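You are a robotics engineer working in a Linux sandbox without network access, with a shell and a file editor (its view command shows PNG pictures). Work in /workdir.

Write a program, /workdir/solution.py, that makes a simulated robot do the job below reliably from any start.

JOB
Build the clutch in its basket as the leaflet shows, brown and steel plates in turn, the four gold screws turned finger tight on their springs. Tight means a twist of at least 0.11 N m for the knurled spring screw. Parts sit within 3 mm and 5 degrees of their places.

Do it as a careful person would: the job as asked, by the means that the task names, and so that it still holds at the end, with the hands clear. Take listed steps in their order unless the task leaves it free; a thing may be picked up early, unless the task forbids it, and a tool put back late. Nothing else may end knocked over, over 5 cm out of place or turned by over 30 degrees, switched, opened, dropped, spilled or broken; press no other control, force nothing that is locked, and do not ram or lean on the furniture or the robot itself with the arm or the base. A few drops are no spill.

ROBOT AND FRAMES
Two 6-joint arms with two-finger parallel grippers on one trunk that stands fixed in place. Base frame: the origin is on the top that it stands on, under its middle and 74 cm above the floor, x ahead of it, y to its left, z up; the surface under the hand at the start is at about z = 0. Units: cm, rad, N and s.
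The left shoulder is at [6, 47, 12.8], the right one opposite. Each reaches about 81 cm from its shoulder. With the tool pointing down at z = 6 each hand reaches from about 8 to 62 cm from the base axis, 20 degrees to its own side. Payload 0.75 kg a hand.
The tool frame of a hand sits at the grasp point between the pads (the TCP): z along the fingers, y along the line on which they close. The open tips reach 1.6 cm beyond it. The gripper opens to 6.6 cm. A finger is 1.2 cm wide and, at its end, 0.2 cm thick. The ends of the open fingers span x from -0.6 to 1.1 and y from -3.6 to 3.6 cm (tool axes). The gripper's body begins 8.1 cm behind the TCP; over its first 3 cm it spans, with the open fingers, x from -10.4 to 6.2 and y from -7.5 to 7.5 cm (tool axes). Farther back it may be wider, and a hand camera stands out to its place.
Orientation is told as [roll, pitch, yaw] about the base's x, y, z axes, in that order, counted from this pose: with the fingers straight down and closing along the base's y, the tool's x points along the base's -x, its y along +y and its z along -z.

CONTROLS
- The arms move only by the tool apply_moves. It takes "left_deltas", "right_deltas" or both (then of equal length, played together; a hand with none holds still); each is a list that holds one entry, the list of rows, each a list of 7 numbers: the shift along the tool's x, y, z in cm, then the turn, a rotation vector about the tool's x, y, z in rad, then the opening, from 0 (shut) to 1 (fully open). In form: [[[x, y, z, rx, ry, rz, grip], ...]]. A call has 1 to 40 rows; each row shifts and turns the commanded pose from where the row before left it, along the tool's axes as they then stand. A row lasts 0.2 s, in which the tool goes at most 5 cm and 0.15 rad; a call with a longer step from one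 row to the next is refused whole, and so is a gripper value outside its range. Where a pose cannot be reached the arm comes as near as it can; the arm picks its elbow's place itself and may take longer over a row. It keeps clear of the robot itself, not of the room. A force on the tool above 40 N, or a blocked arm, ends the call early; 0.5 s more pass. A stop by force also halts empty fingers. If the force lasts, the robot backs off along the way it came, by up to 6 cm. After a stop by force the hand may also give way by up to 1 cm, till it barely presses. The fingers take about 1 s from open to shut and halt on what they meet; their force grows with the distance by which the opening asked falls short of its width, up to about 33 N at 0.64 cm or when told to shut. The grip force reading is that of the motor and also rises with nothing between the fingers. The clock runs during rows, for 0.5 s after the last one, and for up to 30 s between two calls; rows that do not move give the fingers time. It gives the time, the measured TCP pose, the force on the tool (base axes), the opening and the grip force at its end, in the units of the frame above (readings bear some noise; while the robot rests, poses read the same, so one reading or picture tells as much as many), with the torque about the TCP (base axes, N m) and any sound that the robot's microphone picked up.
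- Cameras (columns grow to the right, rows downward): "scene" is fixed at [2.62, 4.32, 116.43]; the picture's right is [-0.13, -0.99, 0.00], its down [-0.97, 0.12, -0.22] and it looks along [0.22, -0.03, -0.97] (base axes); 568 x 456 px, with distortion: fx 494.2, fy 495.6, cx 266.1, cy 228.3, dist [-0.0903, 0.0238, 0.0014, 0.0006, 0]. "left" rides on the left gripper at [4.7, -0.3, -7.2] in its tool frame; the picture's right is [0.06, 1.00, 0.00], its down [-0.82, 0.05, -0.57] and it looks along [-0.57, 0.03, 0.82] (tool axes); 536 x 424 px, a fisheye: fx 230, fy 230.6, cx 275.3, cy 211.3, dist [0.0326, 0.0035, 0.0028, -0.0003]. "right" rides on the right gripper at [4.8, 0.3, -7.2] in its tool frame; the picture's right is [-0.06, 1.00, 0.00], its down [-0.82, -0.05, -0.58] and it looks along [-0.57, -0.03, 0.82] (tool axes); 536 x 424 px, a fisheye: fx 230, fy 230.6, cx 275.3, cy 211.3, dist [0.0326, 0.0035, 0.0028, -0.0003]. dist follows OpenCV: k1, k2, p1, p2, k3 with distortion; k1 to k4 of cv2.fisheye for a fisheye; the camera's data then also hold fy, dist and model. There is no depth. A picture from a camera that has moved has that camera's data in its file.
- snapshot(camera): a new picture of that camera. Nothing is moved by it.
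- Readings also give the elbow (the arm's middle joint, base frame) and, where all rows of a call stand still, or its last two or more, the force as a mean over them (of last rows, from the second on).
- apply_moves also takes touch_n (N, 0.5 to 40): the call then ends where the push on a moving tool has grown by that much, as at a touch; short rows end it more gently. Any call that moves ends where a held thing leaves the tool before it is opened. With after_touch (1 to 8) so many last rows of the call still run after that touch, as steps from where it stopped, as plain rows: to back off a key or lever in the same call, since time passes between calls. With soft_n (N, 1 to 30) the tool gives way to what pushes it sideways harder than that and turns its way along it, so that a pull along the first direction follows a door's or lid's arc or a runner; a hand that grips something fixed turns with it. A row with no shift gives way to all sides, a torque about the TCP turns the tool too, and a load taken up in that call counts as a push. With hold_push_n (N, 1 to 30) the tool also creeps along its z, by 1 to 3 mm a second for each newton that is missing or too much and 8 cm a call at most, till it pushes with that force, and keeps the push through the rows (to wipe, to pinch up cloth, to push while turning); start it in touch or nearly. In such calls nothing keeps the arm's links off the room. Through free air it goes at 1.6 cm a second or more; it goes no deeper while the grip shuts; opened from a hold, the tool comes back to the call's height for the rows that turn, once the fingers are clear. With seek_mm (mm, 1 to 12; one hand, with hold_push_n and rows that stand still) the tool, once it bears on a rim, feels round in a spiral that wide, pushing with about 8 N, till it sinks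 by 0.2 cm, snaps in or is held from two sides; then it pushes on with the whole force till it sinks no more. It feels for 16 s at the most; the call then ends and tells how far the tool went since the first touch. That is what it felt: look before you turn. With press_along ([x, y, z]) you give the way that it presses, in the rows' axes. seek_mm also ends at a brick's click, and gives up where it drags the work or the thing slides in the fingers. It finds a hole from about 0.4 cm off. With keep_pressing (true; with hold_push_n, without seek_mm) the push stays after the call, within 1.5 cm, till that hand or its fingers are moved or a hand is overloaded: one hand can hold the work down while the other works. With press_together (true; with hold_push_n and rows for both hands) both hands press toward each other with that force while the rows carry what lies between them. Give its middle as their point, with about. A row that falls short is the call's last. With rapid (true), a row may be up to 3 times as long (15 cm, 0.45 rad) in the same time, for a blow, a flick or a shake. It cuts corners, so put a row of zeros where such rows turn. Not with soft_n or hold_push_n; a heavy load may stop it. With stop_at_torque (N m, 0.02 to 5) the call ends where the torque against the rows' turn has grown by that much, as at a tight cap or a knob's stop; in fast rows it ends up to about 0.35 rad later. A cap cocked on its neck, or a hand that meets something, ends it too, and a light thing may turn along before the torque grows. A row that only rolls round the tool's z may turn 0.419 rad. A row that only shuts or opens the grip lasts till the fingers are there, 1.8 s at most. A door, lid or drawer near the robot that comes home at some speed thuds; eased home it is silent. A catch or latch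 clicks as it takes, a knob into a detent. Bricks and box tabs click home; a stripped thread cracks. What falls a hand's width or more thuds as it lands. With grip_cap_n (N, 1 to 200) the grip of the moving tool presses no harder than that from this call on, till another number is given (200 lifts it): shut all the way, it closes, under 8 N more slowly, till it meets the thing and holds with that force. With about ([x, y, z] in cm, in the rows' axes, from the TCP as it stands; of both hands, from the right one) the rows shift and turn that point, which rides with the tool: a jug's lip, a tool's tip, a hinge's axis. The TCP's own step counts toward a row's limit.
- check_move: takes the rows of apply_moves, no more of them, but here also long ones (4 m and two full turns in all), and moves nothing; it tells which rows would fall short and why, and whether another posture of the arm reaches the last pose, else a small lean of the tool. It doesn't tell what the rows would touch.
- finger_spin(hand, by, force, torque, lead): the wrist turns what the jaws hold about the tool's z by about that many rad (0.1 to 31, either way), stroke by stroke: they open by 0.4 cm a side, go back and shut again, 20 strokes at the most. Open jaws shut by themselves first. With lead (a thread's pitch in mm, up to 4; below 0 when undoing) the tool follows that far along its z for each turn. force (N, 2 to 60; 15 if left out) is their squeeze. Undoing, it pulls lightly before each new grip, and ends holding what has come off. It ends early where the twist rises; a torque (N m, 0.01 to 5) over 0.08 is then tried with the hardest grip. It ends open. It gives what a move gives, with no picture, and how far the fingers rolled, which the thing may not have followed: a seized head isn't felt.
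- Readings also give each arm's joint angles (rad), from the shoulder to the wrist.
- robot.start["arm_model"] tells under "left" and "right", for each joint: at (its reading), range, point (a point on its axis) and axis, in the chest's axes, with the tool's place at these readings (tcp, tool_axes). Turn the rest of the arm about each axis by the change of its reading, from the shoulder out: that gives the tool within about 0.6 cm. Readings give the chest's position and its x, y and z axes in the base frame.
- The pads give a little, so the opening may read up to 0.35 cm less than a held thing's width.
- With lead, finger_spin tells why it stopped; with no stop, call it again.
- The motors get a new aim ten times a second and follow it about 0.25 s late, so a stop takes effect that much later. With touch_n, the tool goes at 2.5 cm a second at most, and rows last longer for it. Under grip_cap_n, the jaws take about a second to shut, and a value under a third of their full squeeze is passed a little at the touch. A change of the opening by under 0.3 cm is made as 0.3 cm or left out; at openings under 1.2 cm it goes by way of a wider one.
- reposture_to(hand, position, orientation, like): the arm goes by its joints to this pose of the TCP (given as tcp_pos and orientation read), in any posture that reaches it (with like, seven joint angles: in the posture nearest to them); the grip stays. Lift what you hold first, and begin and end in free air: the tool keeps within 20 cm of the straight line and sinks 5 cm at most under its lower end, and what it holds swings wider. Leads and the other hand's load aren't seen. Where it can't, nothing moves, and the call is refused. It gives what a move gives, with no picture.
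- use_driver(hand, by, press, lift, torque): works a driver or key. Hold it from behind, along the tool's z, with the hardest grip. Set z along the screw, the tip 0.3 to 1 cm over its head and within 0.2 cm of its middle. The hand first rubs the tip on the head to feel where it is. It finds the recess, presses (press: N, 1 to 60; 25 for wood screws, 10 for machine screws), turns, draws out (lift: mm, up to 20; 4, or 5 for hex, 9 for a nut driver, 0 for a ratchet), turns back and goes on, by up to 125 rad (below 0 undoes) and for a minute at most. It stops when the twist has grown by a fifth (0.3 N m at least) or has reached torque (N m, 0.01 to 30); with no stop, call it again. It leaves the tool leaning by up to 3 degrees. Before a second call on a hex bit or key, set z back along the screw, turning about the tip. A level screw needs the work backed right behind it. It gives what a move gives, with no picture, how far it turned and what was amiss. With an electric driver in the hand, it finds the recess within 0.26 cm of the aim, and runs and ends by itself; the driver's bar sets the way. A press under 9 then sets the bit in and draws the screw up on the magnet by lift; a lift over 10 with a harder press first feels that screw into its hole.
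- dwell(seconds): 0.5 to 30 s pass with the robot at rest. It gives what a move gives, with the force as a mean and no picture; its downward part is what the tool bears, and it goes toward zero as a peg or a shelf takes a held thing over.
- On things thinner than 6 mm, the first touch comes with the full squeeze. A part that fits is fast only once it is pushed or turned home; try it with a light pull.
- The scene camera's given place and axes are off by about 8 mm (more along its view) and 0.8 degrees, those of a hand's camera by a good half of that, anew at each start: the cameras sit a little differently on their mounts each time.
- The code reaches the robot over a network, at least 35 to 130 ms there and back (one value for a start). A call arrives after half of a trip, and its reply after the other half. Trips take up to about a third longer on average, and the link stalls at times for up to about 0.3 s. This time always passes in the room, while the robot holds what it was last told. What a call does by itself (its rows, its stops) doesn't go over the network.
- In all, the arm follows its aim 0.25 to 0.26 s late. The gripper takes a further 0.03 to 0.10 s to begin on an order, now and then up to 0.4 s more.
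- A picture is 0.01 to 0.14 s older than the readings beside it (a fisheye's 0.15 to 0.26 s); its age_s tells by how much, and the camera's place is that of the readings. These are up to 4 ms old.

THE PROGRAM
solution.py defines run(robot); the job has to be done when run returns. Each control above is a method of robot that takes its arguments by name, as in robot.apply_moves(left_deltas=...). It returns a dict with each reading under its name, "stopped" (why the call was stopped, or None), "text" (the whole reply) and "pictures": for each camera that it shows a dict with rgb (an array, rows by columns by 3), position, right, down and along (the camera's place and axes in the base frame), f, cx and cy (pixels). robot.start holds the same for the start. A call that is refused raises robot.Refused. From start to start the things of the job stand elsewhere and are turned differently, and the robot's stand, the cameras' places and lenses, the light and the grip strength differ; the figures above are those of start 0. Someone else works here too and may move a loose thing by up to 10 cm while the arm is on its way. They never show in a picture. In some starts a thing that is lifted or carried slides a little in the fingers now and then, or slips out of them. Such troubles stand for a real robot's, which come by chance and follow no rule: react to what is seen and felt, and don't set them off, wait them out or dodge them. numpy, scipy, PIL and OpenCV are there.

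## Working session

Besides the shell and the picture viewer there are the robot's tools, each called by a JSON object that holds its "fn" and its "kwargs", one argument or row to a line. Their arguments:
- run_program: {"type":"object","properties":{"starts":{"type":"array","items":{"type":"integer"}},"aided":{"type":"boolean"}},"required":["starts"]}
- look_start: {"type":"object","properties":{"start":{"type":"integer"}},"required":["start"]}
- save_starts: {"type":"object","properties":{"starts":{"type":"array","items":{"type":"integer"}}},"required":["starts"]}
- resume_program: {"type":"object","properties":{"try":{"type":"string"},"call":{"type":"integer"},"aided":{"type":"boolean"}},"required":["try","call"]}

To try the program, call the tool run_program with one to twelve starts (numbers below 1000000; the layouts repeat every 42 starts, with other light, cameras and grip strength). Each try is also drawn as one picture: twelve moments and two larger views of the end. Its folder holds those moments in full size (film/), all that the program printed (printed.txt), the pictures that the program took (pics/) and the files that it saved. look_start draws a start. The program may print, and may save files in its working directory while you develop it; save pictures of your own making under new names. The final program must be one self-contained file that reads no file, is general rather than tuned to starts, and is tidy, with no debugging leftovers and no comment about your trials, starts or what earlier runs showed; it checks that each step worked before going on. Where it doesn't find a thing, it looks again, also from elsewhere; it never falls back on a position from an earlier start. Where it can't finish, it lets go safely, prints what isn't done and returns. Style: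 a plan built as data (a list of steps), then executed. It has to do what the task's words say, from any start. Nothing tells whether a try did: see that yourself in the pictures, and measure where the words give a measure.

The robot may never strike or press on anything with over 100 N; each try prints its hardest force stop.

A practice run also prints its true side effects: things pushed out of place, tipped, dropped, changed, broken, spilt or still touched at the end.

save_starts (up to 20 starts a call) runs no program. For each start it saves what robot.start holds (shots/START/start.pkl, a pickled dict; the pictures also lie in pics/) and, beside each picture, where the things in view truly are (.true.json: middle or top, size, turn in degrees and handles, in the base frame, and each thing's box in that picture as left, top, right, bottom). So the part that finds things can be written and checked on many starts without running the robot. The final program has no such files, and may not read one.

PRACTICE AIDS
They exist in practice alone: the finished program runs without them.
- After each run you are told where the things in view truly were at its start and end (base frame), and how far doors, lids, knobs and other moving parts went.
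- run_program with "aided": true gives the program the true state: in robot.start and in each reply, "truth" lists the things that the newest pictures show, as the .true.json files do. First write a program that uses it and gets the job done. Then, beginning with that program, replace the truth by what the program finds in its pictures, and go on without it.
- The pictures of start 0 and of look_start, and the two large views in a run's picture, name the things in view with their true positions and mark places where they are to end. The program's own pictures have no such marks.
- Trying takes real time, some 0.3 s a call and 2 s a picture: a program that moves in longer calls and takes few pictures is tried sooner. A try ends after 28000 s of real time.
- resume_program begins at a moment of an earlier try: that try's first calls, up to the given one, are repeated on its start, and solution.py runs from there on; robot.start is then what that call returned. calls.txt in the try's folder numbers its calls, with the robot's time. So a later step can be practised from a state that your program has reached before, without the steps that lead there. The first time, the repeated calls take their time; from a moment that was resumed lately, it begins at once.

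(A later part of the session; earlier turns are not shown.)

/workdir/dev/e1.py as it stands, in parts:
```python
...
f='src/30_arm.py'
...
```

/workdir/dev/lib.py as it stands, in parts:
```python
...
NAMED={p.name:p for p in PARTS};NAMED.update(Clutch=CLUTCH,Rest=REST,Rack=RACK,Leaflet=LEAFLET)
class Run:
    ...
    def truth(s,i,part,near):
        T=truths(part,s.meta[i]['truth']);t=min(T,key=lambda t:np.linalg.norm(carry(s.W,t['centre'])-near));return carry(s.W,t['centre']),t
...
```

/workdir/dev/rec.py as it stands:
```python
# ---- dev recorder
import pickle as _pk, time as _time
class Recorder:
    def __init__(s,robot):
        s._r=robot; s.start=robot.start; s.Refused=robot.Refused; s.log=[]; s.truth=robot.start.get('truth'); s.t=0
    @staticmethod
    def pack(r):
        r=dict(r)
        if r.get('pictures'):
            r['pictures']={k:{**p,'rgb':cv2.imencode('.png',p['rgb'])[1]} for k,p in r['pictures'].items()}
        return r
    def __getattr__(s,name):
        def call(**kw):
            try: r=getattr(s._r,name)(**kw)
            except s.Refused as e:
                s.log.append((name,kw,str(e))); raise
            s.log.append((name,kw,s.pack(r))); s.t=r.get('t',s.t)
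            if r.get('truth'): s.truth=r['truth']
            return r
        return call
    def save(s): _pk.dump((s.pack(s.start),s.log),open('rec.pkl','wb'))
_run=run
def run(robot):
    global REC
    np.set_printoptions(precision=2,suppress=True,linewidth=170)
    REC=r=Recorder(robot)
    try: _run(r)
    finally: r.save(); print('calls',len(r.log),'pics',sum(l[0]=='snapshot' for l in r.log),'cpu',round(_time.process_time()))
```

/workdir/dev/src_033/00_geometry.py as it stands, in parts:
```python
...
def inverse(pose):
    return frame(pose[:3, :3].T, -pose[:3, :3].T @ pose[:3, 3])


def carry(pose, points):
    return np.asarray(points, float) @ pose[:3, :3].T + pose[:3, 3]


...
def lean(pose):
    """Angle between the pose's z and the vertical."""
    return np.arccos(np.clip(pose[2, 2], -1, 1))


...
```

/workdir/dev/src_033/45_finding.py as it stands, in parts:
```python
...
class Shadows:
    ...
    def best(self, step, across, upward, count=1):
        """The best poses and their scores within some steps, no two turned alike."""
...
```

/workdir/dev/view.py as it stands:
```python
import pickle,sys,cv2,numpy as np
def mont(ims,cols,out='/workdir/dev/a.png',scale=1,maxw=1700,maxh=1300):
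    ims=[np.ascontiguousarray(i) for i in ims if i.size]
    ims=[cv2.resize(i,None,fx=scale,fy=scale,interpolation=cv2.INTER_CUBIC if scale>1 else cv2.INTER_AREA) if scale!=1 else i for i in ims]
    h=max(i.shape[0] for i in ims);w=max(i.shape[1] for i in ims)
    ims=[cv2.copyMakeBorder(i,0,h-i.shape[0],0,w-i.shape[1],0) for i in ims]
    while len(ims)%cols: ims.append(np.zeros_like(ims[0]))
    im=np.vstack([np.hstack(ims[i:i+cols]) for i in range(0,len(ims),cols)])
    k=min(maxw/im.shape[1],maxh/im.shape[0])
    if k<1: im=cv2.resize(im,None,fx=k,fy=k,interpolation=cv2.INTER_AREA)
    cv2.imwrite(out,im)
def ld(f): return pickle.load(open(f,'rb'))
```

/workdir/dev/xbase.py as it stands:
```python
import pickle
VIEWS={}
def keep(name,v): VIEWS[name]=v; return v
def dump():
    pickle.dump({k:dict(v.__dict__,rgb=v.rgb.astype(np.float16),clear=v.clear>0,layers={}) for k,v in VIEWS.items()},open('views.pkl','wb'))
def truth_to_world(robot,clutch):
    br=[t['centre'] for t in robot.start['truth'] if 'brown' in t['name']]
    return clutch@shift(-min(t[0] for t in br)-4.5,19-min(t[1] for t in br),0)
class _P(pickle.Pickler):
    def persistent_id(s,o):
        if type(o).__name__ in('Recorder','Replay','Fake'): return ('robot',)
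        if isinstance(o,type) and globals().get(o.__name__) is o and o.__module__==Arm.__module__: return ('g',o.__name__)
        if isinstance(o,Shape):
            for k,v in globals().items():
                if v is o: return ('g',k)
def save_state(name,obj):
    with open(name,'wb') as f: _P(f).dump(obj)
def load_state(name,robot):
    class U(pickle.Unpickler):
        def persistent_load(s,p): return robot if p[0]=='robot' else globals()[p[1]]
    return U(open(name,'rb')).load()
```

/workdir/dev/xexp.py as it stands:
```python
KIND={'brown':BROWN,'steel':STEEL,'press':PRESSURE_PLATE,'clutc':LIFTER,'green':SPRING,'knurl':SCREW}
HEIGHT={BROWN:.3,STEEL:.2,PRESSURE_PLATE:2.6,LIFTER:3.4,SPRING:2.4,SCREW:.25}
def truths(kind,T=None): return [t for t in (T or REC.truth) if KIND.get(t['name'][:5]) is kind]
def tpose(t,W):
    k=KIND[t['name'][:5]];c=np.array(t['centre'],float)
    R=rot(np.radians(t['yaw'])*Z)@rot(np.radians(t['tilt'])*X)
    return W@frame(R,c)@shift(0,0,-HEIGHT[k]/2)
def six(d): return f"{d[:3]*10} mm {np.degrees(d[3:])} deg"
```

```bash
cd /workdir; cat src/60_planning.py src/22_parts.py; cat dev/t24.py
```

```text
# ---------------------------------------------------------------- choosing grips and routes

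APPROACH, LET_GO, HOVER, OVER_ALL = 3.5, 0.7, 0.5, 11.2
STROKE, LAST_STROKE, THREAD, AROUND_HEAD, BEARING_TWIST = 5.2, 1.6, 0.1, 3.0, 0.035


@dataclass(eq=False)
class Insert:
    """Put a part in: its origin's place in the clutch, the height at which it meets its guide, heights to let go at."""
    name: str
    part: Part
    seat: tuple
    entry: float
    releases: tuple
    play: float
    slant: float = 0.95
    slack: float = 0.3

    def at(self, z):
        return shift(*self.seat[:2], z)

    @property
    def over(self):
        return OVER_ALL - self.part.lowest(np.eye(4))


@dataclass(eq=False)
class Tighten:
    """Turn the screw on a post down to a height, until it takes more than a twist."""
    name: str
    post: tuple
    tight: float
    twist: float

    def at(self, z):
        return shift(*self.post, z)


@dataclass
class Take:
    arm: Arm
    grip: Grip
    pose: np.ndarray
    opening: float


def cheapest(options, surcharge, most=np.inf):
    """Of (cost, choice) pairs, the best once surcharge(choice), a costly (cost, result), is added."""
    best = (np.inf, None)
    for count, (cost, choice) in enumerate(sorted(options, key=lambda option: option[0])):
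        if cost + 0.25 >= best[0] or count >= most:
            break
        more, result = surcharge(choice)
        if cost + more < best[0]:
            best = (cost + more, result)
    return best


def slope(tool):
    return np.pi - lean(tool)


def backed(tool, by):
    return tool @ shift(0, 0, -by)


class Planner(Lookout):
    """Each method gives the cost of the best way and that way; the cost is infinite where there is none."""

    def crowding(self, arm, tool, opening, on_table=False, wanted=0.6):
        """What it costs that the hand comes near to things; on_table lets the fingers touch the table."""
        angles = arm.solve(tool)
        if angles is None:
            return np.inf
        balls = (fingers(opening) + HAND_BODY).moved(tool) + Balls.at(arm.linkage.forearm(angles), 5.5).moved(arm.foot)
        gaps = self.world.gaps(balls, floor=-wanted * on_table * (balls.radii == 0)).min(1)
        return np.inf if gaps.min() < wanted / 15 else 3 * np.sum(ramp(gaps, wanted, 0) ** 2)

    def awkwardness(self, arm, tool, steepest=1.0):
        return arm.strain(tool) + 2 * slope(tool) ** 2 + self.noise() if slope(tool) < steepest else np.inf

    def releasing(self, arm, step, grip_pose, width):
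        """The height at which to let the part go."""
        return cheapest([(0.7 * k, z) for k, z in enumerate(step.releases)],
                        lambda z: (self.crowding(arm, self.world.clutch.pose @ step.at(z) @ grip_pose, width + LET_GO), z))

    def placing(self, arm, step, grip_pose, width):
        """The turn of the part in its seat."""
        def tool(turn, z):
            return self.world.clutch.pose @ step.at(z) @ turn @ grip_pose

        def surcharge(turn):
            way_down = arm.strain(tool(turn, step.over)) / 3 + self.crowding(arm, tool(turn, step.entry + 1.5), width)
            return way_down + (way_down < np.inf and self.releasing(arm, step, turn @ grip_pose, width)[0]), turn

        return cheapest([(self.awkwardness(arm, tool(turn, step.entry), step.slant), turn) for turn in step.part.symmetries], surcharge)

    def taking(self, thing, onward, most=np.inf):
        """How to pick a thing up; onward(arm, grip) is the cost of what is to follow, which is asked at most so often."""
        onward = cache(onward)

        def surcharge(take):
            tool = thing.pose @ take.pose

            def nearness(opening):
                costs = (self.crowding(take.arm, backed(tool, back), opening, take.grip.on_table) / (1 + back) for back in (0, 1.2, APPROACH))
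                return sum(costs), replace(take, opening=opening)

            if take.grip.on_table and carry(tool, TIP)[2] > 0.25 or onward.cache_info().misses >= most:
                return np.inf, None
            cost, best = cheapest([(cost, take.grip.width + gap) for cost, gap in ((0, 1.6), (0.8, 1.0), (3, 0.6))], nearness)
            return (cost + onward(take.arm, take.grip) if best else cost), best

        arms = [arm for arm in self.arms if arm.range_to(thing.core) < 80]
        takes = [Take(arm, grip, turn @ grip.pose, 0) for arm in arms for grip in thing.shape.grips for turn in thing.shape.symmetries]
        with self.world.without(thing):
            return cheapest([(take.grip.cost + self.awkwardness(take.arm, thing.pose @ take.pose), take) for take in takes], surcharge)

    def final_grips(self, arm, step):
        """The best grips with which an arm can put the part in."""
        grips = sorted((grip for grip in step.part.grips if grip.upper), key=lambda grip: grip.cost)
        costs = ((grip.cost + self.placing(arm, step, grip.pose, grip.width)[0], grip) for grip in grips)
        return sorted(islice((entry for entry in costs if entry[0] < np.inf), 5), key=lambda entry: entry[0])[:2]

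    def meeting(self, giver, grip_pose, width, final_grips):
        """Where the giver is to hold out the part, and how the other arm takes it."""
        taker, holding = self.other(giver), (fingers(width + 1) + HAND_BODY).moved(grip_pose)
        takes = []
        for (cost, grip), turn in product(final_grips, np.arange(8) * np.pi / 4):
            pose = yawed(turn + np.arctan2(-grip_pose[0, 1], grip_pose[1, 1])) @ grip.pose
            hand = fingers(grip.width + 1.8) + HAND_BODY
            gap = min(np.min(holding.distance(hand.moved(backed(pose, back)).centres) - hand.radii) for back in (0, 2))
            if gap > 0.3:
                takes.append((cost + 2 * ramp(gap, 1.0, 0.3), Take(taker, grip, pose, grip.width + 1.8)))

        def room(arm, tool, opening):
            return self.crowding(arm, tool, opening, wanted=6) + self.crowding(arm, backed(tool, 6), opening, wanted=6)

        def surcharge(pose):
            cost, take = cheapest([(cost + taker.strain(pose @ take.pose), take) for cost, take in takes],
                                  lambda take: (room(taker, pose @ take.pose, take.opening), take), 3)
            return cost + room(giver, pose @ grip_pose, width) if take else cost, (pose, take)

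        toward = np.sign(taker.shoulder[1]) * np.pi / 2
        turns = [rot((toward + turn) * Z) @ rot((np.pi / 2 - rise) * Y) @ rot(roll * Z)
                 for turn in both_ways(0.4, 0.8) for rise in (0, 0.5, 1.0) for roll in np.arange(8) * np.pi / 4] if takes else []
        poses = [frame(turn, place) for turn in turns for place in lattice((20, 30, 40), (-10, 0, 10), (17, 24)).reshape(-1, 3)]
        least = min((cost for cost, _ in takes), default=0)
        cost, way = cheapest([(giver.strain(pose @ grip_pose) + 0.06 * pose[2, 3] + (apart(pose, self.world.clutch.pose) < 8) + least + self.noise(), pose)
                              for pose in poses], surcharge, 150)
        return cost - least, way

    def direct(self, step, thing):
        return self.taking(thing, lambda arm, grip: self.placing(arm, step, grip.pose, grip.width)[0] if grip.upper else np.inf)

    def hand_to_hand(self, step, thing):
        if not isinstance(thing.shape, SmallPart):
            return np.inf, None
        onward = cache(lambda arm: min((cost for cost, _ in self.final_grips(self.other(arm), step)), default=np.inf))
        return self.taking(thing, lambda arm, grip: np.inf if grip.upper else onward(arm))

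    def layings(self, arm, part, grip_pose, width):
        """Free places on the table for a held part, the handiest for both arms first."""
        spots = lattice(np.arange(9, 54, 3), np.arange(-42, 43, 3), [0.8]).reshape(-1, 3)
        free = self.world.gaps(Balls.at(spots, part.solids[0].radius + 2))[1:].min(0)
        options = []
        for rank, stance in enumerate(part.stances):
            posture = min((frame(rot(stance * Y)) @ turn for turn in part.symmetries), key=lambda posture: slope(posture @ grip_pose))
            posture = frame(at=-carry(posture, part.core) * [1, 1, 0] - part.lowest(posture) * Z) @ posture
            if slope(posture @ grip_pose) < 0.95:
                options += [(0.15 * max(each.range_to(spot) for each in self.arms) + 3 * rank + ramp(room, 2, 0) + self.noise(), spot, posture)
                            for spot, room in zip(spots, free) if room > 0]
        used = []
        for _, spot, posture in sorted(options, key=lambda option: option[0])[:150]:
            if all(np.linalg.norm(spot - earlier) > 5 for earlier in used):
                poses = [shift(*spot[:2], 0) @ yawed(turn) @ posture for turn in np.arange(12) * np.pi / 6]
                cost, pose = cheapest([(self.awkwardness(arm, pose @ grip_pose), pose) for pose in poses], lambda pose: (
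                    sum(self.crowding(arm, backed(shift(0, 0, 0.2) @ pose @ grip_pose, back), width + 1.4, True, 1.5) for back in (0, APPROACH)), pose))
                if cost < 8:
                    used.append(spot)
                    yield pose

    def laying(self, arm, step, grip_pose, width):
        """A place on the table from which the part can go on to its seat."""
        for pose in islice(self.layings(arm, step.part, grip_pose, width), 5):
            thing = Thing(step.part, pose)
            if self.direct(step, thing)[0] < 16 or self.hand_to_hand(step, thing)[0] < 16:
                return pose
        return None

    def by_the_table(self, step, thing):
        return self.taking(thing, lambda arm, grip: np.inf if self.laying(arm, step, grip.pose, grip.width) is None else 0.0, 6)

    def route(self, step, thing):
        """The cost, the kind of route and how to pick the thing up."""
        best = (np.inf, None, None)
        for kind, toll in ((self.direct, 0), (self.hand_to_hand, 8), (self.by_the_table, 14)):
            if toll + 2 < best[0]:
                cost, take = kind(step, thing)
                best = min(best, (cost + toll, kind, take), key=lambda way: way[0])
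        return best
# ---------------------------------------------------------------- the parts (z is up as they are built in)

POSTS = 1.905 * np.array([[1, 1], [-1, 1], [-1, -1], [1, -1]])


@dataclass(eq=False)
class Grip:
    """A way to hold a part: the tool's pose in the part's frame."""
    pose: np.ndarray
    width: float
    cost: float
    upper: bool = True
    on_table: bool = False


def both_ways(*slants):
    return (0.0, *slants, *np.negative(slants))


class Part(Shape):
    """A loose part. Its first solid has its main colour; stances are the leans at which it stays put."""
    stances = (0.0,)
    squeeze, clear_support, coloured = 200, 0.6, 1.0

    def __init__(self):
        super().__init__()
        self.symmetries = [yawed(2 * np.pi * k / (self.folds or 24)) for k in range(self.folds or 24)]
        self.hull = Balls.at(np.vstack([arc(solid.radius, z, 8 + 2 * int(solid.radius)).points
                                        for solid in self.solids for z in (solid.low, solid.high)]))
        main = self.solids[0]
        self.face = arc(max(main.radius - 0.58, (main.radius + main.bore) / 2), main.high, 37).points
        self.grips = list(self.list_grips())

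    def is_steady(self, pose):
        return min(abs(lean(pose) - stance) for stance in self.stances) < 0.15

    def lowest(self, pose):
        """The height of its lowest point."""
        return pose[2, 3] + min(z * pose[2, 2] - solid.radius * np.sin(lean(pose)) for solid in self.solids for z in (solid.low, solid.high))


class Plate(Part):
    """Its circles are those on its face: the radius, and how much an edge and its colour count there."""
    grain, margin, border, unlike, guesses, edge_share, least_score = 0.3, 0.7, 1.5, 0.2, 4, 0.33, 0.5
    leads, reaches = arc(4.5, 0, 4).points, (8, 5, 3, 2, 1.5)
    axes = np.array([Z] + [rot(turn * Z) @ rot(tilt * X) @ Z for tilt, count in ((0.11, 6), (0.22, 12), (0.36, 14))
                           for turn in np.arange(count) * 2 * np.pi / count])

    def footprint(self, points):
        return self.solids[0].distance(points + self.core)


class Ring(Plate):
    """It is pinched across its band, at one of its holds: angle, inner and outer radius, cost."""
    INNER, OUTER = 4.33, 5.5
    circles = (3.7, 0, -0.5), (INNER, 0.5, 0), (4.92, -1, 1), (OUTER, 0.5, 0), (6.1, 0, -0.5)

    def list_grips(self):
        for angle, inner, outer, cost in self.holds:
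            for side in (-np.pi / 2, np.pi / 2):
                def pinch(slant, tips):
                    return yawed(angle) @ frame(hand_axes(side, slant), ((inner + outer) / 2, 0, tips)) @ frame(at=-TIP)

                for slant in (*both_ways(0.15, 0.3), 0.45, 0.6):
                    yield Grip(pinch(slant, -0.15), outer - inner, cost + 2 * abs(slant))
                for slant in both_ways(0.1):
                    yield Grip(pinch(slant, 0.5 * abs(slant)), outer - inner, cost + 4 + 20 * abs(slant), on_table=True)


class BrownPlate(Ring):
    name, folds, core, colours, coloured = "brown plate", 8, 0.15 * Z, (brown, grey), 0.65
    solids = Tube(Ring.OUTER, 0, 0.3, Ring.INNER), Lugs(6.3, 0.04, 0.26, 5.5, folds=8, half=0.59)
    holds = (0, Ring.INNER, 6.3, 0), (np.pi / 8, Ring.INNER, Ring.OUTER, 1)
    band = arc(5.52, 0.3, 5, 0.25).around(8, np.pi / 8) + arc(Ring.INNER, 0.3, 48).reversed()
    tabs = (line((6.3, -0.59, 0.26), (6.3, 0.59, 0.26), 4) + line((6.3, 0.59, 0.26), (5.5, 0.59, 0.26), 3, 0.25).mirrored()).around(8)

    def edges(self, eye):
        return [(self.band, None), (self.tabs, None)]


class SteelPlate(Ring):
    name, folds, core, colours = "steel plate", 6, 0.1 * Z, (grey, grey)
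    solids = Tube(Ring.OUTER, 0, 0.2, Ring.INNER), Lugs(4.4, 0, 0.2, 3.95, folds=6, phase=np.pi / 6, half=0.5)
    holds = (*((angle, Ring.INNER, Ring.OUTER, abs(angle)) for angle in both_ways(np.pi / 12)), (np.pi / 6, 3.95, Ring.OUTER, 1))
    band = arc(Ring.OUTER, 0.2, 56) + arc(Ring.INNER, 0.2, 6, 0.36).around(6).reversed()
    teeth = (line((3.95, 0.5, 0.2), (3.95, -0.5, 0.2), 4) + line((4.33, 0.5, 0.2), (3.95, 0.5, 0.2), 2, 0.35).mirrored()).around(6, np.pi / 6)

    def edges(self, eye):
        return [(self.band, None), (self.teeth, None)]


class PressurePlate(Plate):
    name, folds, core, colours = "pressure plate", 4, 0.6 * Z, (grey, grey)
    solids = disc, boss = Tube(5.5, 0, 0.8), Tube(1.29, 0.8, 2.6)
    circles = (4.0, -0.5, 0.5), (4.92, -0.5, 0.5), (5.5, 1, 0), (6.3, 0, -1)
    holes = arc(0.61, 0.8, 14, centre=POSTS[0]).around(4) + arc(0.67, 2.6, 14)

    def edges(self, eye):
        return [(self.disc.edges(eye, 48), None), (self.boss.edges(eye, 20), None), (self.holes, darker_inside)]

    def list_grips(self):
        for azimuth in np.arange(6) * np.pi / 12:
            for slant in (*both_ways(0.12, 0.3), 0.45, 0.6, 0.75):
                yield Grip(frame(hand_axes(azimuth, slant), 1.8 * Z) @ frame(at=-PAD), 2 * self.boss.radius, 1.5 * abs(slant - 0.1))


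class SmallPart(Part):
    """It is round and has two holds, an upper and a lower one: the solid and the height of the pads."""
    grain, margin, border, unlike, guesses, edge_share, least_score = 0.17, 0.35, 1.5, 0.45, 36, 0.5, 0.3
    folds, leads, reaches = 0, np.zeros((1, 3)), (2.5, 2, 1.5)
    axes = np.array([rot(turn * Z) @ rot(tilt * X) @ Z for tilt in np.linspace(0, np.pi, 11)
                     for turn in np.linspace(0, 2 * np.pi, max(1, round(18 * np.sin(tilt))), endpoint=False)])

    def footprint(self, points):
        return np.linalg.norm(points, axis=-1) - 0.85

    def list_grips(self):
        for (solid, height), way in zip(self.holds, (1, -1)):
            wider = [other for other in self.solids if other.radius > solid.radius]
            for slant in both_ways(0.12, 0.3, 0.45, 0.6, 0.75, 0.9, 1.1, 1.33, 1.57):
                for z in np.arange(height, solid.high + 0.2 if way > 0 else solid.low - 0.2, 0.05 * way):
                    pose = frame(hand_axes(0, slant + np.pi * (way < 0)), z * Z) @ frame(at=-PAD)
                    if all(other.distance(fingers(2 * solid.radius).moved(pose).centres).min() > 0.2 for other in wider):
                        yield Grip(pose, 2 * solid.radius, abs(slant - 0.1) + 3 * abs(z - height), way > 0)
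                        break


class Lifter(SmallPart):
    name, core, colours, stances = "lifter", 1.9 * Z, (grey, grey, grey), (0.0, 1.88)
    solids = pin, flange, stem = Tube(0.58, 1.65, 3.22), Tube(1.11, 1.43, 1.65), Tube(0.37, 0, 1.43)
    holds = (pin, 2.75), (stem, 0.7)

    def edges(self, eye):
        tip = arc(0.457, 3.42, 16)
        return [(self.stem.edges(eye, 12) + self.flange.thin_edges(eye, 32) + self.pin.edges(eye, 20) + tip, None)]


class Spring(SmallPart):
    name, core, colours, stances, squeeze = "spring", 1.2 * Z, (green,), (0.0, np.pi / 2), 15
    solids = coil, = Tube(0.85, 0.06, 2.34, 0.62),
    holds = (coil, 1.75), (coil, 0.45)
    axes = SmallPart.axes[SmallPart.axes[:, 2] > -0.01]

    def __init__(self):
        super().__init__()
        self.symmetries += [turn @ frame(DOWN, 2 * self.core) for turn in self.symmetries]

    def edges(self, eye):
        (top, top_bore), (bottom, bottom_bore) = wire_ring(eye, 0.727, 0.126, 2.22, 1), wire_ring(eye, 0.727, 0.126, 0.18, -1)
        return [(top + bottom + flanks(eye, 0.854, 0.15, 2.25, 8), green_ends), (top_bore + bottom_bore, None)]


class Screw(SmallPart):
    name, core, colours, stances = "screw", 0.6 * Z, (gold, gold, grey), (np.pi, 1.69, 0.0)
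    solids = head, flange, shank = Tube(0.81, 0.15, 1.35), Tube(0.95, 0, 0.15), Tube(0.29, -1.1, 0)
    holds, leads = ((head, 0.75), (shank, -0.6)), np.array([[0, 0, shank.low]])
    clear_support = 0.7

    def edges(self, eye):
        knurl = replace(self.head, radius=0.78)
        head = knurl.rim(eye, knurl.high, 28) + flanks(eye, knurl.radius, knurl.low, knurl.high, 7)
        flange = (arc(0.945, 0, 32), gold_ends) if eye[2] > 0 else (self.flange.thin_edges(eye, 32), None)
        return [(head + self.shank.edges(eye, 16), None), flange]


BROWN, STEEL, PRESSURE_PLATE, LIFTER, SPRING, SCREW = BrownPlate(), SteelPlate(), PressurePlate(), Lifter(), Spring(), Screw()
PARTS = PRESSURE_PLATE, BROWN, STEEL, SPRING, SCREW, LIFTER
from lib import *
ims=[]
for name,idx in (('037_start1224',(200,201,217,218,221,223)),('037_start996',(177,178,197)),('035_start32',(162,)),('034_start31',(183,184))):
    r=Run(name)
    for i in idx:
        v=r.view(i);m=v.m;F=m['fits'];first=max(F[:9],key=lambda f:f[3]);best=max(F,key=lambda f:f[3])
        c=carry(first[2],SCREW.core)
        a=crop(v,c,[np.zeros((0,3))],32,5,.6);b=crop(v,c,[pts(v,SCREW,first[2]),pts(v,SCREW,best[2])],32,5,.6,True)
        im=np.ascontiguousarray(np.vstack([a,b]));cv2.putText(im,'%s %d %.2f %.2f'%(name[9:],i,first[3],best[3]),(3,15),0,.5,(255,255,255));ims.append(im)
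cv2.imwrite('a.png',np.vstack([np.hstack(ims[:6]),np.hstack(ims[6:])]))
```

```bash
cd /workdir; cat dev/lib.py; ls dev/*.py | tr '\n' ' '; cat dev/xl.py 2>/dev/null | head -120
```

```text
import glob,pickle,sys,json,time
sys.path.insert(0,'/workdir/dev')
from view import mont,ld
for _f in sorted(glob.glob('/workdir/src/*.py')): exec(compile(open(_f).read(),_f,'exec'),globals())
np.set_printoptions(precision=3,suppress=True,linewidth=160)
def read_tool(r,h): return frame(Rotation.from_euler('xyz',r[h+'_orientation']).as_matrix()@np.diag([-1.,1,-1]),r[h+'_tcp_pos'])
def read_cam(p): return frame(squared_up(np.array([p['right'],p['down'],p['along']]).T),p['position'])
def overlay(v,pts,sc=3,pad=12,gam=.8,cols=((0,255,0),(255,0,255),(0,255,255),(255,255,0))):
    im=cv2.resize((255*np.clip(v.rgb[:,:,::-1]/255.,0,1)**gam).astype(np.uint8),None,fx=sc,fy=sc,interpolation=cv2.INTER_CUBIC)
    if not isinstance(pts,list): pts=[pts]
    al=[]
    for k,P in enumerate(pts):
        if not len(P): continue
        uv=v.project(P);al.append(uv)
        for p in (uv+.5)*sc-.5: cv2.circle(im,tuple(np.round(p).astype(int)),1,cols[k%len(cols)],-1)
    if pad is None or not al: return im[::-1,::-1]
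    uv=np.vstack(al);a=np.maximum((uv.min(0)-pad)*sc,0).astype(int);b=((uv.max(0)+pad)*sc).astype(int)
    return im[a[1]:b[1],a[0]:b[0]][::-1,::-1]
def unpack(r):
    if isinstance(r,str): return r
    r=dict(r)
    if r.get('pictures'): r['pictures']={k:{**p,'rgb':cv2.imdecode(p['rgb'],-1)} for k,p in r['pictures'].items()}
    return r
class EndOfReplay(BaseException): pass
class Replay:
    class Refused(Exception): pass
    def __init__(s,d,stop=None):
        d=sorted(glob.glob(f'/workdir/runs/{d}*'))[0] if '/' not in d else d
        st,s.log=ld(d+'/rec.pkl'); s.start=unpack(st); s.i=0; s.stop=stop; s.truth=s.start.get('truth'); s.t=0; s.dir=d
    def __getattr__(s,name):
        def call(**kw):
            if s.i>=len(s.log) or s.i==s.stop: raise EndOfReplay()
            n,k,r=s.log[s.i]
            if n!=name or (k.keys()!=kw.keys()) or k.get('camera')!=kw.get('camera'): raise EndOfReplay(f'diverged at {s.i}: {n} vs {name}')
            s.i+=1
            if isinstance(r,str): raise s.Refused(r)
            s.t=r.get('t',s.t)
            if r.get('truth'): s.truth=r['truth']
            return unpack(r)
        return call
def bgr(v,gam=.8): return (255*np.clip(v.rgb[::-1,::-1,::-1]/255.,0,1)**gam).astype(np.uint8)
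def load_views(d):
    out={}
    for k,x in ld(sorted(glob.glob(f'/workdir/runs/{d}*'))[0]+'/views.pkl').items():
        v=View.__new__(View);v.__dict__.update(x);v.layers={};v.rgb=v.rgb.astype(np.float32);v.clear=v.field=v.clear.astype(np.float32);v.opening=0;out[k]=v
    return out
def ortho(v,x0,x1,y0,y1,z,res=.05,gam=.8):
    g=np.stack(np.meshgrid(np.arange(x1,x0,-res),np.arange(y1,y0,-res),[z],indexing='ij'),-1)[:,:,0]
    im=v.sample(v.rgb,v.project(g),cv2.INTER_CUBIC);return (255*np.clip(im[:,:,::-1]/255.,0,1)**gam).astype(np.uint8)
exec(open('/workdir/dev/xbase.py').read());exec(open('/workdir/dev/xexp.py').read())
NAMED={p.name:p for p in PARTS};NAMED.update(Clutch=CLUTCH,Rest=REST,Rack=RACK,Leaflet=LEAFLET)
class Run:
    def __init__(s,d):
        s.dir=sorted(glob.glob(f'/workdir/runs/{d}*'))[0];s.meta=ld(s.dir+'/meta.pkl');s.start,s.log=ld(s.dir+'/rec.pkl')
        from truth import things
        s.s=int(s.dir.split('start')[1].split('_')[0])%42;br=[t['centre'] for t in things(s.s) if 'brown' in t['name']]
        c=[p for n,p,_ in s.meta[-1]['things'] if n=='Clutch'][0];s.clutch=c;c=c@yawed(wrapped(heading(c),np.pi/2)-heading(c));s.W=c@shift(-min(t[0] for t in br)-4.5,19-min(t[1] for t in br),0)
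    def view(s,i):
        m=s.meta[i];r=s.log[m['call']][2] if m['call']>=0 and s.log[m['call']][0]=='snapshot' else s.start
        v=View(unpack(r)['pictures'][m['side']],m['pose'],m['white']);v.tool,v.angles=m['tool'],m['angles'];mask_hand(v,v.tool,m['opening']);v.m=m;v.index=i;return v
    def things(s,i,built=None): return [Thing(NAMED[n],p) for n,p,b in s.meta[i]['things'] if n in NAMED and built in(None,b)]
    def truth(s,i,part,near):
        T=truths(part,s.meta[i]['truth']);t=min(T,key=lambda t:np.linalg.norm(carry(s.W,t['centre'])-near));return carry(s.W,t['centre']),t
def pts(v,part,pose,others=()): return np.vstack([carry(pose,e.points) for e,_ in outline_of(part,others)(v,pose)])
def crop(v,centre,P,half=45,sc=4,gam=.7,mask=False):
    im=overlay(v,P,sc,None,gam)[::-1,::-1]
    if mask: im=im.copy();im[...,2][cv2.resize(v.clear,None,fx=sc,fy=sc)<.5]+=40
    c=(v.project(centre)*sc).astype(int);h=half*sc
    im=cv2.copyMakeBorder(np.ascontiguousarray(im),h,h,h,h,0);return im[c[1]:c[1]+2*h,c[0]:c[0]+2*h][::-1,::-1]
dev/ba0.py dev/base.py dev/build.py dev/calib1.py dev/calib2.py dev/calib3.py dev/cam.py dev/colours.py dev/dims.py dev/dims2.py dev/dims3.py dev/e.py dev/e1.py dev/e2.py dev/e3.py dev/e4.py dev/fing.py dev/fing2.py dev/fing3.py dev/fing4.py dev/fric.py dev/geo.py dev/geo2.py dev/kin.py dev/lib.py dev/mkstate.py dev/mont.py dev/pm.py dev/rec.py dev/solution_032.py dev/steps.py dev/sub.py dev/t.py dev/t10.py dev/t11.py dev/t12.py dev/t13.py dev/t14.py dev/t15.py dev/t16.py dev/t17.py dev/t18.py dev/t19.py dev/t2.py dev/t20.py dev/t21.py dev/t22.py dev/t23.py dev/t24.py dev/t3.py dev/t4.py dev/t5.py dev/t6.py dev/t7.py dev/t8.py dev/t9.py dev/tplan.py dev/truth.py dev/view.py dev/x1.py dev/x12.py dev/x2.py dev/x3.py dev/x4.py dev/x5.py dev/x6.py dev/x7.py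 dev/x8.py dev/xbase.py dev/xdrop.py dev/xexp.py dev/xl.py dev/xr.py dev/xs.py dev/xt.py # ---- dev logging hooks
import os,traceback,copy
LOG=open('log.txt','w',buffering=1);META=[];CUR={}
def log(*a): print(f'[{len(REC.log)+CUR.get("off",0)} v{len(META)-1}]',*a,file=LOG)
def hook(cls,name,after=None,before=None):
    f=getattr(cls,name)
    def g(s,*a,**k):
        pre=before(s,*a,**k) if before else None
        r=f(s,*a,**k)
        if after: after(s,r,pre,*a,**k)
        return r
    setattr(cls,name,g)
def s6(d): return '('+' '.join(f'{x:.1f}' for x in d[:3]*10)+' mm|'+' '.join(f'{x:.1f}' for x in np.degrees(d[3:]))+')'
def TW():
    B=CUR['B'];c=B.world.clutch.pose;c=c@yawed(wrapped(heading(c),np.pi/2)-heading(c))
    if 'O' not in CUR:
        import json;s=int(os.getcwd().split('start')[-1].split('/')[0].split('_')[0])%42;T={}
        for cam in['scene','left','right']:
            for t in json.load(open(f'/workdir/shots/{s}/pics/000_{cam}.true.json'))['things']: T[t['name'],tuple(t['centre'])]=t
        br=[t['centre'] for t in T.values() if 'brown' in t['name']];CUR['O']=shift(-min(t[0] for t in br)-4.5,19-min(t[1] for t in br),0)
    return c@CUR['O']
def vs_truth(part,pose):
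    T=truths(part) if REC.truth else []
    if not T: return ''
    m=HEIGHT[part]/2*Z;W=TW();t=min(T,key=lambda t:np.linalg.norm(carry(W,t['centre'])-carry(pose,m)))
    return f"truth err {np.round((carry(pose,m)-carry(W,t['centre']))*10,1)} tilt {t['tilt']}/{np.degrees(lean(pose)):.0f} yaw {t['yaw']:.0f}"
def _view(s,v,pre,pic):
    B=CUR.get('B')
    META.append(dict(call=len(REC.log)-1,side=s.side,pose=v.pose,tool=v.tool,angles=v.angles,white=s.white,opening=s.opening,held=s.held,load=s.load and s.load.shape.name,truth=REC.truth,
        things=B and [(getattr(t.shape,'name',type(t.shape).__name__),t.pose.copy(),t in B.world.built) for t in B.world.things]));v.index=len(META)-1
hook(Arm,'view_from',_view)
FITS=[]
_fe=fit_edges
def fit_edges(*a,**k):
    f=_fe(*a,**k);FITS.append(f);del FITS[:-40];return f
_rf=refit
RF=[]
def refit(view,thing,*a):
    f=_rf(view,thing,*a);RF.append(f);META[view.index].setdefault('fits',[]).append((thing.shape.name,thing.pose,f.pose,f.support));return f
_lo=locate
def locate(views,part,guess,others,finely=True):
    r=_lo(views,part,guess,others,finely)
    if finely: log('locate',part.name,np.round(carry(r[0],part.core),1),'score %.2f'%r[1],vs_truth(part,r[0]));META[-1]['located']=(part.name,r[0])
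    return r
_ff=find_fallen
def find_fallen(views,part,low,high,others):
    r=_ff(views,part,low,high,others);META[-1]['fallen']=(part.name,[v.index for v in views],low,high,r)
    log('fallen',part.name,len(views),'views','score %.2f'%r[1],*([] if r[0] is None else [np.round(carry(inverse(CUR['B'].world.clutch.pose)@r[0],part.core),1),vs_truth(part,r[0])]))
    return r
def clr(*a,**k): RF.clear()
def sups(): return (' '.join(f'{f.support:.2f}' for f in RF) if len(RF)<9 else f'[{len(RF)}] max {max(f.support for f in RF):.2f}')+f' n{RF[0].count}'
hook(Lookout,'note_parts',lambda s,r,p,*a:log('loose',[(t.shape.name[:6],*np.round(t.core,1).tolist()) for t in s.world.loose if t.shape in a[3]],'fixtures',[type(t.shape).__name__ for t in s.world.fixtures[3:]]))
hook(Handler,'spot',lambda s,r,p,arm,t,*d:log('spot',s6(difference(p,t.pose)),sups(),vs_truth(t.shape,t.pose)),lambda s,arm,t,*d:(clr(),t.pose)[1])
hook(Handler,'grasp',lambda s,r,p,t,k:log('grasp',k.arm.side,'w',k.arm.opening,'of',round(k.grip.width,2),'miss',s6(difference(t.pose@k.pose,k.arm.tool))))
hook(Handler,'check_hold',lambda s,r,p,arm,v:log('hold',s6(difference(inverse(p)@frame(at=PAD),inverse(arm.held)@frame(at=PAD))),'w',arm.opening,sups(),vs_truth(arm.load.shape,arm.tool@arm.held)),lambda s,arm,v:(clr(),arm.held)[1])
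hook(Handler,'pick',None,lambda s,t,k:log('PICK',t.shape.name,k.arm.side,np.round(t.core,1),'slope %.2f'%slope(t.pose@k.pose),'upper',k.grip.upper,'table',k.grip.on_table,'open',round(k.opening,1)))
hook(Handler,'hand_over',None,lambda s,g,p,k:log('HAND OVER at',np.round(p[:3,3]),'axis',np.round(p[:3,2],1)))
hook(Handler,'put_down',None,lambda s,a,p:log('PUT DOWN at',np.round(p[:3,3],1),'lean %.2f'%lean(p)))
def _sc(s,r,p,v,*m):
    META[v.index]['clutch']=r;CUR['c']=r;a=[a for a in s.arms if a.load]
    log(' clutch',s6(difference(s.world.clutch.pose,r)),'%.2f/%.2f n%d'%(FITS[-2].support,FITS[-1].support,FITS[-1].count),*(['part at',s6(difference(r@CUR['step'].at(0),a[0].tool@a[0].held))] if a else []))
hook(Fitter,'sight_clutch',lambda s,r,p,v,*m,**k:_sc(s,r,p,v))
hook(Fitter,'insert',None,lambda s,a,st,turn:(CUR.update(turn=turn),log('INSERT',a.side,'slope %.2f'%slope(st.at(0)@turn@inverse(a.held)))))
hook(Fitter,'lower',lambda s,r,*a:log('lowered',r))
hook(Fitter,'settled',lambda s,r,p,v,st,least:log('settled',r is not None and s6(difference(st.at(st.seat[2]),r)),sups(),r is not None and vs_truth(st.part,s.world.clutch.pose@r)),clr)
hook(Arm,'press',lambda s,r,p,*a,**k:log('press',s6(difference(p,s.tool)),REC.log[-2][2]['stopped'] and REC.log[-2][2]['stopped'][28:70]),lambda s,*a,**k:s.tool)
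def _yaw(arm):
    S=[t for t in truths(SCREW) if t['centre'][2]>8] if REC.truth else []
    return min(S,key=lambda t:np.linalg.norm(carry(TW(),t['centre'])-carry(arm.tool,TIP)))['yaw'] if S else 0
hook(Tightener,'stroke',lambda s,r,p,arm,pose,*a,**k:log('stroke made %d res %d tw %.2f'%(np.degrees(r[0]),r[1],r[2]),'turned',int((p-_yaw(arm)+40)%360-40),'gf',max(l[2][arm.side+'_gripper_force'] for l in REC.log[-4:]),'off',np.round((carry(arm.tool,TIP)-carry(pose,TIP))*10,1),arm.reply.get('sound') or ''),lambda s,arm,*a,**k:_yaw(arm))
hook(Arm,'anchor',lambda s,r,p:p[0] or (s.anchored and np.abs(carry(s.tool,TIP)-p[1]).max()<.15) or log('anchor',s.side,s.anchored,'moved',np.round((carry(s.tool,TIP)-p[1])*10,1)),lambda s:(s.anchored,carry(s.tool,TIP)))
def _mv(s,r,p,pose,within=.3,tries=3,*a,**k):
    if tries>1: MOVES.append((within,tries,len(REC.log)-p,r))
MOVES=[]
hook(Arm,'move',_mv,lambda *a,**k:len(REC.log))
hook(Planner,'route',lambda s,r,p,*a:log('route',round(r[0],1),r[1] and r[1].__name__))
def _co(s,step):
    CUR['step']=step;n=len(REC.log)+CUR.get('off',0);log('=====',step.name,'t',REC.t,'cpu',round(_time.process_time()))
    save_state(f'state{PLAN.index(step):02d}_{n}.pkl',s)
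hook(Builder,'carry_out',None,_co)
_T=Trouble.__init__
def _ti(s,m): _T(s,m);log('TROUBLE',m,'in',[f.name for f in traceback.extract_stack()[-6:-1]],sups() if RF else '')
Trouble.__init__=_ti
_bi=Builder.__init__
def _b(s,*a): _bi(s,*a);CUR['B']=s
Builder.__init__=_b
_run0=run
def run(robot):
    try:
        if RESUME:
            f,last=RESUME;f=__import__('glob').glob(f'/workdir/runs/{f}*')[0];B=CUR['B']=load_state(f,robot);k=int(f.split('state')[1][:2]);CUR['off']=int(f.split('_')[-1][:-4])
            for a in B.arms: a.note(robot.start)
            try:
                for step in PLAN[k:last]: B.carry_out(step)
            except Trouble as t: print('STOP',t)
            B.clear_hands()
        else: _run0(robot)
    finally:
        pickle.dump(META,open('meta.pkl','wb'));log('END t',REC.t,'moves',len(MOVES),'calls/move %.2f'%np.mean([m[2] for m in MOVES]),'missed',sum(not m[3] for m in MOVES));print('t',REC.t,'MB',__import__('resource').getrusage(0).ru_maxrss//1024)
RESUME=None
```

```bash
cd /workdir; cat dev/build.py; grep -n "swung\|not to be seen" runs/03[4-7]*/log.txt runs/03[4-7]*/*/log.txt 2>/dev/null | head -30; ls runs | tail -30
```

```text
import sys,glob
parts=[open(f).read().strip('\n') for f in sorted(glob.glob('/workdir/src/*.py'))]
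args=sys.argv[1:]
if args!=['final']:
    parts+=[open(f'/workdir/dev/{a}.py').read() for a in args]+[open('/workdir/dev/rec.py').read()]
open('/workdir/solution.py','w').write('\n\n\n'.join(parts)+'\n')
compile(open('/workdir/solution.py').read(),'solution','exec')
runs/035_start32/log.txt:258:[675 v164] TROUBLE the screw has swung in the fingers in ['advance', 'pass_on', 'g', 'hand_over', 'take_from'] [26] max 0.83 n69
runs/036_start301/log.txt:247:[665 v160] TROUBLE the screw has swung in the fingers in ['advance', 'pass_on', 'g', 'hand_over', 'take_from'] [26] max 0.82 n73
runs/037_start1224/log.txt:368:[1044 v202] TROUBLE the screw has swung in the fingers in ['advance', 'pass_on', 'g', 'hand_over', 'take_from'] [26] max 0.84 n74
runs/037_start1224/log.txt:418:[1209 v220] TROUBLE the screw has swung in the fingers in ['advance', 'pass_on', 'g', 'hand_over', 'take_from'] 0.63 0.64 n67
runs/037_start1224/log.txt:422:[1222 v222] TROUBLE the screw has swung in the fingers in ['advance', 'pass_on', 'g', 'hand_over', 'take_from'] [26] max 0.96 n72
runs/037_start1224/log.txt:426:[1235 v224] TROUBLE the screw has swung in the fingers in ['advance', 'pass_on', 'g', 'hand_over', 'take_from'] [26] max 0.82 n73
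runs/037_start1224/log.txt:430:[1247 v226] TROUBLE the screw has swung in the fingers in ['advance', 'pass_on', 'g', 'hand_over', 'take_from'] [26] max 0.86 n72
runs/037_start996/log.txt:306:[853 v179] TROUBLE the screw has swung in the fingers in ['advance', 'pass_on', 'g', 'hand_over', 'take_from'] [26] max 0.75 n74
runs/037_start996/log.txt:362:[1042 v199] TROUBLE the screw has swung in the fingers in ['advance', 'pass_on', 'g', 'hand_over', 'take_from'] [26] max 0.82 n65
032_start23
032_start4
032_start9
033_start13
033_start18
033_start3
034_start24
034_start25
034_start26
034_start27
034_start28
034_start31
035_start32
035_start34
035_start36
035_start38
035_start39
035_start41
036_start166
036_start221
036_start301
036_start462
036_start579
036_start733
037_start1224
037_start1331
037_start1589
037_start1740
037_start808
037_start996
```

```bash
cd /workdir/dev; cat > t25.py <<'E'
from lib import *
import os
rows=[]
for d in sorted(glob.glob('/workdir/runs/03[4-7]_*')):
    r=Run(os.path.basename(d))
    for i,m in enumerate(r.meta):
        if m['load'] in ('screw','lifter','spring') and 'fits' in m and len(m['fits'])>=9 and m['held'] is not None:
            F=m['fits'];part=NAMED[m['load']]
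            if F[0][0]!=m['load']: continue
            if len(F)<150: continue
            first=max(F[:9],key=lambda f:f[3]);best=max(F[9:9+153],key=lambda f:f[3])
            try: c,t=r.truth(i,part,carry(first[2],part.core))
            except Exception as e: continue
            h=(inverse(m['tool'])@first[2])[2,2]
            print(os.path.basename(d)[4:],i,m['load'],'h %.2f'%h,'narrow %.2f wide %.2f'%(first[3],best[3]),'tilt truth',t['tilt'],'narrow %.0f wide %.0f'%(np.degrees(lean(first[2])),np.degrees(lean(best[2]))),'ang %.0f'%np.degrees(np.arccos(np.clip(first[2][:3,2]@best[2][:3,2],-1,1))),'d %.1f'%np.linalg.norm(c-carry(first[2],part.core)))
    del r
E
python t25.py
```

```text
start25 211 screw h -1.00 narrow 0.65 wide 0.79 tilt truth 0 narrow 1 wide 9 ang 8 d 0.4
start26 166 spring h -0.92 narrow 0.40 wide 0.56 tilt truth 0 narrow 4 wide 1 ang 3 d 1.1
start28 144 screw h 0.94 narrow 0.69 wide 0.72 tilt truth 180 narrow 177 wide 179 ang 4 d 0.5
start28 158 screw h 1.00 narrow 0.64 wide 0.69 tilt truth 179 narrow 176 wide 176 ang 1 d 0.5
start31 183 screw h 0.94 narrow 0.66 wide 0.72 tilt truth 180 narrow 176 wide 152 ang 32 d 0.4
start31 184 screw h 0.95 narrow 0.69 wide 0.72 tilt truth 65 narrow 64 wide 64 ang 0 d 0.6
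start32 162 screw h 1.00 narrow 0.58 wide 0.68 tilt truth 179 narrow 178 wide 154 ang 28 d 0.5
start32 163 screw h 0.93 narrow 0.69 wide 0.76 tilt truth 107 narrow 93 wide 68 ang 35 d 1.0
start32 165 screw h 1.00 narrow 0.62 wide 0.73 tilt truth 90 narrow 91 wide 113 ang 33 d 0.7
start32 181 screw h 0.32 narrow 0.57 wide 0.61 tilt truth 100 narrow 105 wide 106 ang 1 d 0.7
start32 182 screw h 0.22 narrow 0.62 wide 0.62 tilt truth 56 narrow 56 wide 55 ang 1 d 0.7
start32 224 screw h -0.99 narrow 0.58 wide 0.71 tilt truth 0 narrow 6 wide 2 ang 4 d 0.5
start34 158 screw h 0.94 narrow 0.66 wide 0.70 tilt truth 180 narrow 177 wide 157 ang 27 d 0.3
start34 159 screw h 0.95 narrow 0.69 wide 0.77 tilt truth 92 narrow 90 wide 97 ang 7 d 0.5
start34 167 screw h -0.95 narrow 0.69 wide 0.70 tilt truth 0 narrow 0 wide 1 ang 1 d 0.5
start34 179 screw h -0.99 narrow 0.70 wide 0.74 tilt truth 2 narrow 1 wide 3 ang 2 d 0.5
start38 73 screw h 0.04 narrow 0.71 wide 0.73 tilt truth 96 narrow 97 wide 104 ang 7 d 0.4
start38 199 screw h -0.99 narrow 0.64 wide 0.76 tilt truth 0 narrow 8 wide 13 ang 21 d 0.3
start39 173 screw h -0.98 narrow 0.68 wide 0.71 tilt truth 2 narrow 1 wide 32 ang 31 d 0.4
start39 194 screw h 0.98 narrow 0.65 wide 0.82 tilt truth 180 narrow 170 wide 176 ang 14 d 0.4
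start41 163 screw h 0.20 narrow 0.67 wide 0.69 tilt truth 98 narrow 95 wide 94 ang 1 d 0.5
start41 184 screw h 0.99 narrow 0.66 wide 0.70 tilt truth 166 narrow 164 wide 161 ang 33 d 0.6
start41 185 screw h 1.00 narrow 0.70 wide 0.74 tilt truth 92 narrow 95 wide 121 ang 28 d 0.7
start41 217 screw h 0.48 narrow 0.69 wide 0.68 tilt truth 98 narrow 97 wide 97 ang 0 d 0.5
start41 225 screw h -1.00 narrow 0.70 wide 0.73 tilt truth 0 narrow 1 wide 2 ang 2 d 0.4
start166 163 screw h 0.99 narrow 0.68 wide 0.71 tilt truth 93 narrow 91 wide 122 ang 32 d 0.7
start166 197 screw h 1.00 narrow 0.64 wide 0.73 tilt truth 179 narrow 177 wide 177 ang 0 d 0.5
start301 78 screw h 0.54 narrow 0.67 wide 0.70 tilt truth 102 narrow 107 wide 108 ang 1 d 0.6
start301 158 screw h 1.00 narrow 0.60 wide 0.72 tilt truth 179 narrow 179 wide 153 ang 26 d 0.5
start301 161 screw h 0.99 narrow 0.62 wide 0.72 tilt truth 88 narrow 89 wide 86 ang 3 d 0.5
start301 205 screw h 1.00 narrow 0.59 wide 0.67 tilt truth 180 narrow 178 wide 157 ang 25 d 0.4
start462 121 lifter h -1.00 narrow 0.49 wide 0.79 tilt truth 0 narrow 2 wide 0 ang 2 d 0.3
start462 196 screw h -0.99 narrow 0.69 wide 0.72 tilt truth 1 narrow 2 wide 2 ang 0 d 0.6
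start462 197 screw h -0.99 narrow 0.69 wide 0.74 tilt truth 1 narrow 0 wide 1 ang 1 d 0.6
start579 179 screw h 1.00 narrow 0.69 wide 0.70 tilt truth 91 narrow 90 wide 79 ang 25 d 0.5
start579 196 screw h 1.00 narrow 0.70 wide 0.83 tilt truth 180 narrow 176 wide 177 ang 0 d 0.3
start733 181 screw h -0.94 narrow 0.38 wide 0.84 tilt truth 24 narrow 7 wide 26 ang 20 d 0.2
start733 198 screw h -0.88 narrow 0.48 wide 0.76 tilt truth 0 narrow 1 wide 2 ang 1 d 0.2
start733 212 screw h -0.96 narrow 0.67 wide 0.68 tilt truth 0 narrow 3 wide 2 ang 0 d 0.5
start1224 185 screw h 0.05 narrow 0.68 wide 0.71 tilt truth 60 narrow 60 wide 69 ang 9 d 0.6
start1224 200 screw h 0.99 narrow 0.59 wide 0.74 tilt truth 180 narrow 179 wide 146 ang 34 d 0.3
start1224 201 screw h 0.88 narrow 0.69 wide 0.69 tilt truth 87 narrow 62 wide 86 ang 30 d 0.9
start1224 203 screw h 1.00 narrow 0.47 wide 0.72 tilt truth 90 narrow 95 wide 111 ang 24 d 0.9
start1224 218 screw h 0.95 narrow 0.59 wide 0.78 tilt truth 94 narrow 86 wide 80 ang 12 d 0.6
start1224 221 screw h 0.99 narrow 0.66 wide 0.80 tilt truth 91 narrow 90 wide 82 ang 16 d 0.6
start1224 223 screw h 1.00 narrow 0.62 wide 0.79 tilt truth 89 narrow 91 wide 77 ang 31 d 0.8
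start1224 225 screw h 1.00 narrow 0.70 wide 0.82 tilt truth 63 narrow 66 wide 36 ang 31 d 0.9
start1331 109 lifter h 0.23 narrow 0.50 wide 0.58 tilt truth 107 narrow 108 wide 127 ang 19 d 0.3
start1331 187 screw h -0.99 narrow 0.69 wide 0.71 tilt truth 2 narrow 1 wide 1 ang 1 d 0.5
start1331 231 screw h 0.25 narrow 0.41 wide 0.71 tilt truth 102 narrow 95 wide 104 ang 11 d 0.5
start1331 232 screw h 0.44 narrow 0.69 wide 0.69 tilt truth 60 narrow 63 wide 63 ang 1 d 0.4
start1589 124 spring h -1.00 narrow 0.46 wide 0.61 tilt truth 0 narrow 6 wide 27 ang 21 d 0.8
start1589 177 screw h 1.00 narrow 0.70 wide 0.78 tilt truth 180 narrow 179 wide 148 ang 31 d 0.3
start1589 178 screw h 1.00 narrow 0.67 wide 0.73 tilt truth 90 narrow 91 wide 91 ang 16 d 0.5
start1740 129 lifter h -1.00 narrow 0.48 wide 0.66 tilt truth 21 narrow 1 wide 4 ang 5 d 0.5
start808 153 spring h -0.98 narrow 0.50 wide 0.63 tilt truth 0 narrow 8 wide 6 ang 2 d 0.7
start808 180 screw h 0.95 narrow 0.59 wide 0.68 tilt truth 156 narrow 155 wide 152 ang 4 d 0.3
start808 181 screw h 0.93 narrow 0.69 wide 0.69 tilt truth 94 narrow 90 wide 89 ang 1 d 0.7
start808 229 screw h 1.00 narrow 0.68 wide 0.74 tilt truth 179 narrow 178 wide 154 ang 28 d 0.6
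start808 230 screw h 1.00 narrow 0.59 wide 0.62 tilt truth 91 narrow 90 wide 75 ang 32 d 0.6
start808 240 screw h -1.00 narrow 0.65 wide 0.70 tilt truth 1 narrow 1 wide 11 ang 12 d 0.5
start996 178 screw h 1.00 narrow 0.63 wide 0.74 tilt truth 90 narrow 89 wide 98 ang 30 d 0.6
start996 180 screw h 1.00 narrow 0.69 wide 0.75 tilt truth 89 narrow 86 wide 89 ang 3 d 0.3
start996 197 screw h 1.00 narrow 0.69 wide 0.80 tilt truth 180 narrow 179 wide 155 ang 24 d 0.2
start996 198 screw h 0.89 narrow 0.70 wide 0.76 tilt truth 84 narrow 60 wide 61 ang 1 d 0.8
start996 207 screw h -0.99 narrow 0.67 wide 0.71 tilt truth 4 narrow 3 wide 23 ang 21 d 0.5
```

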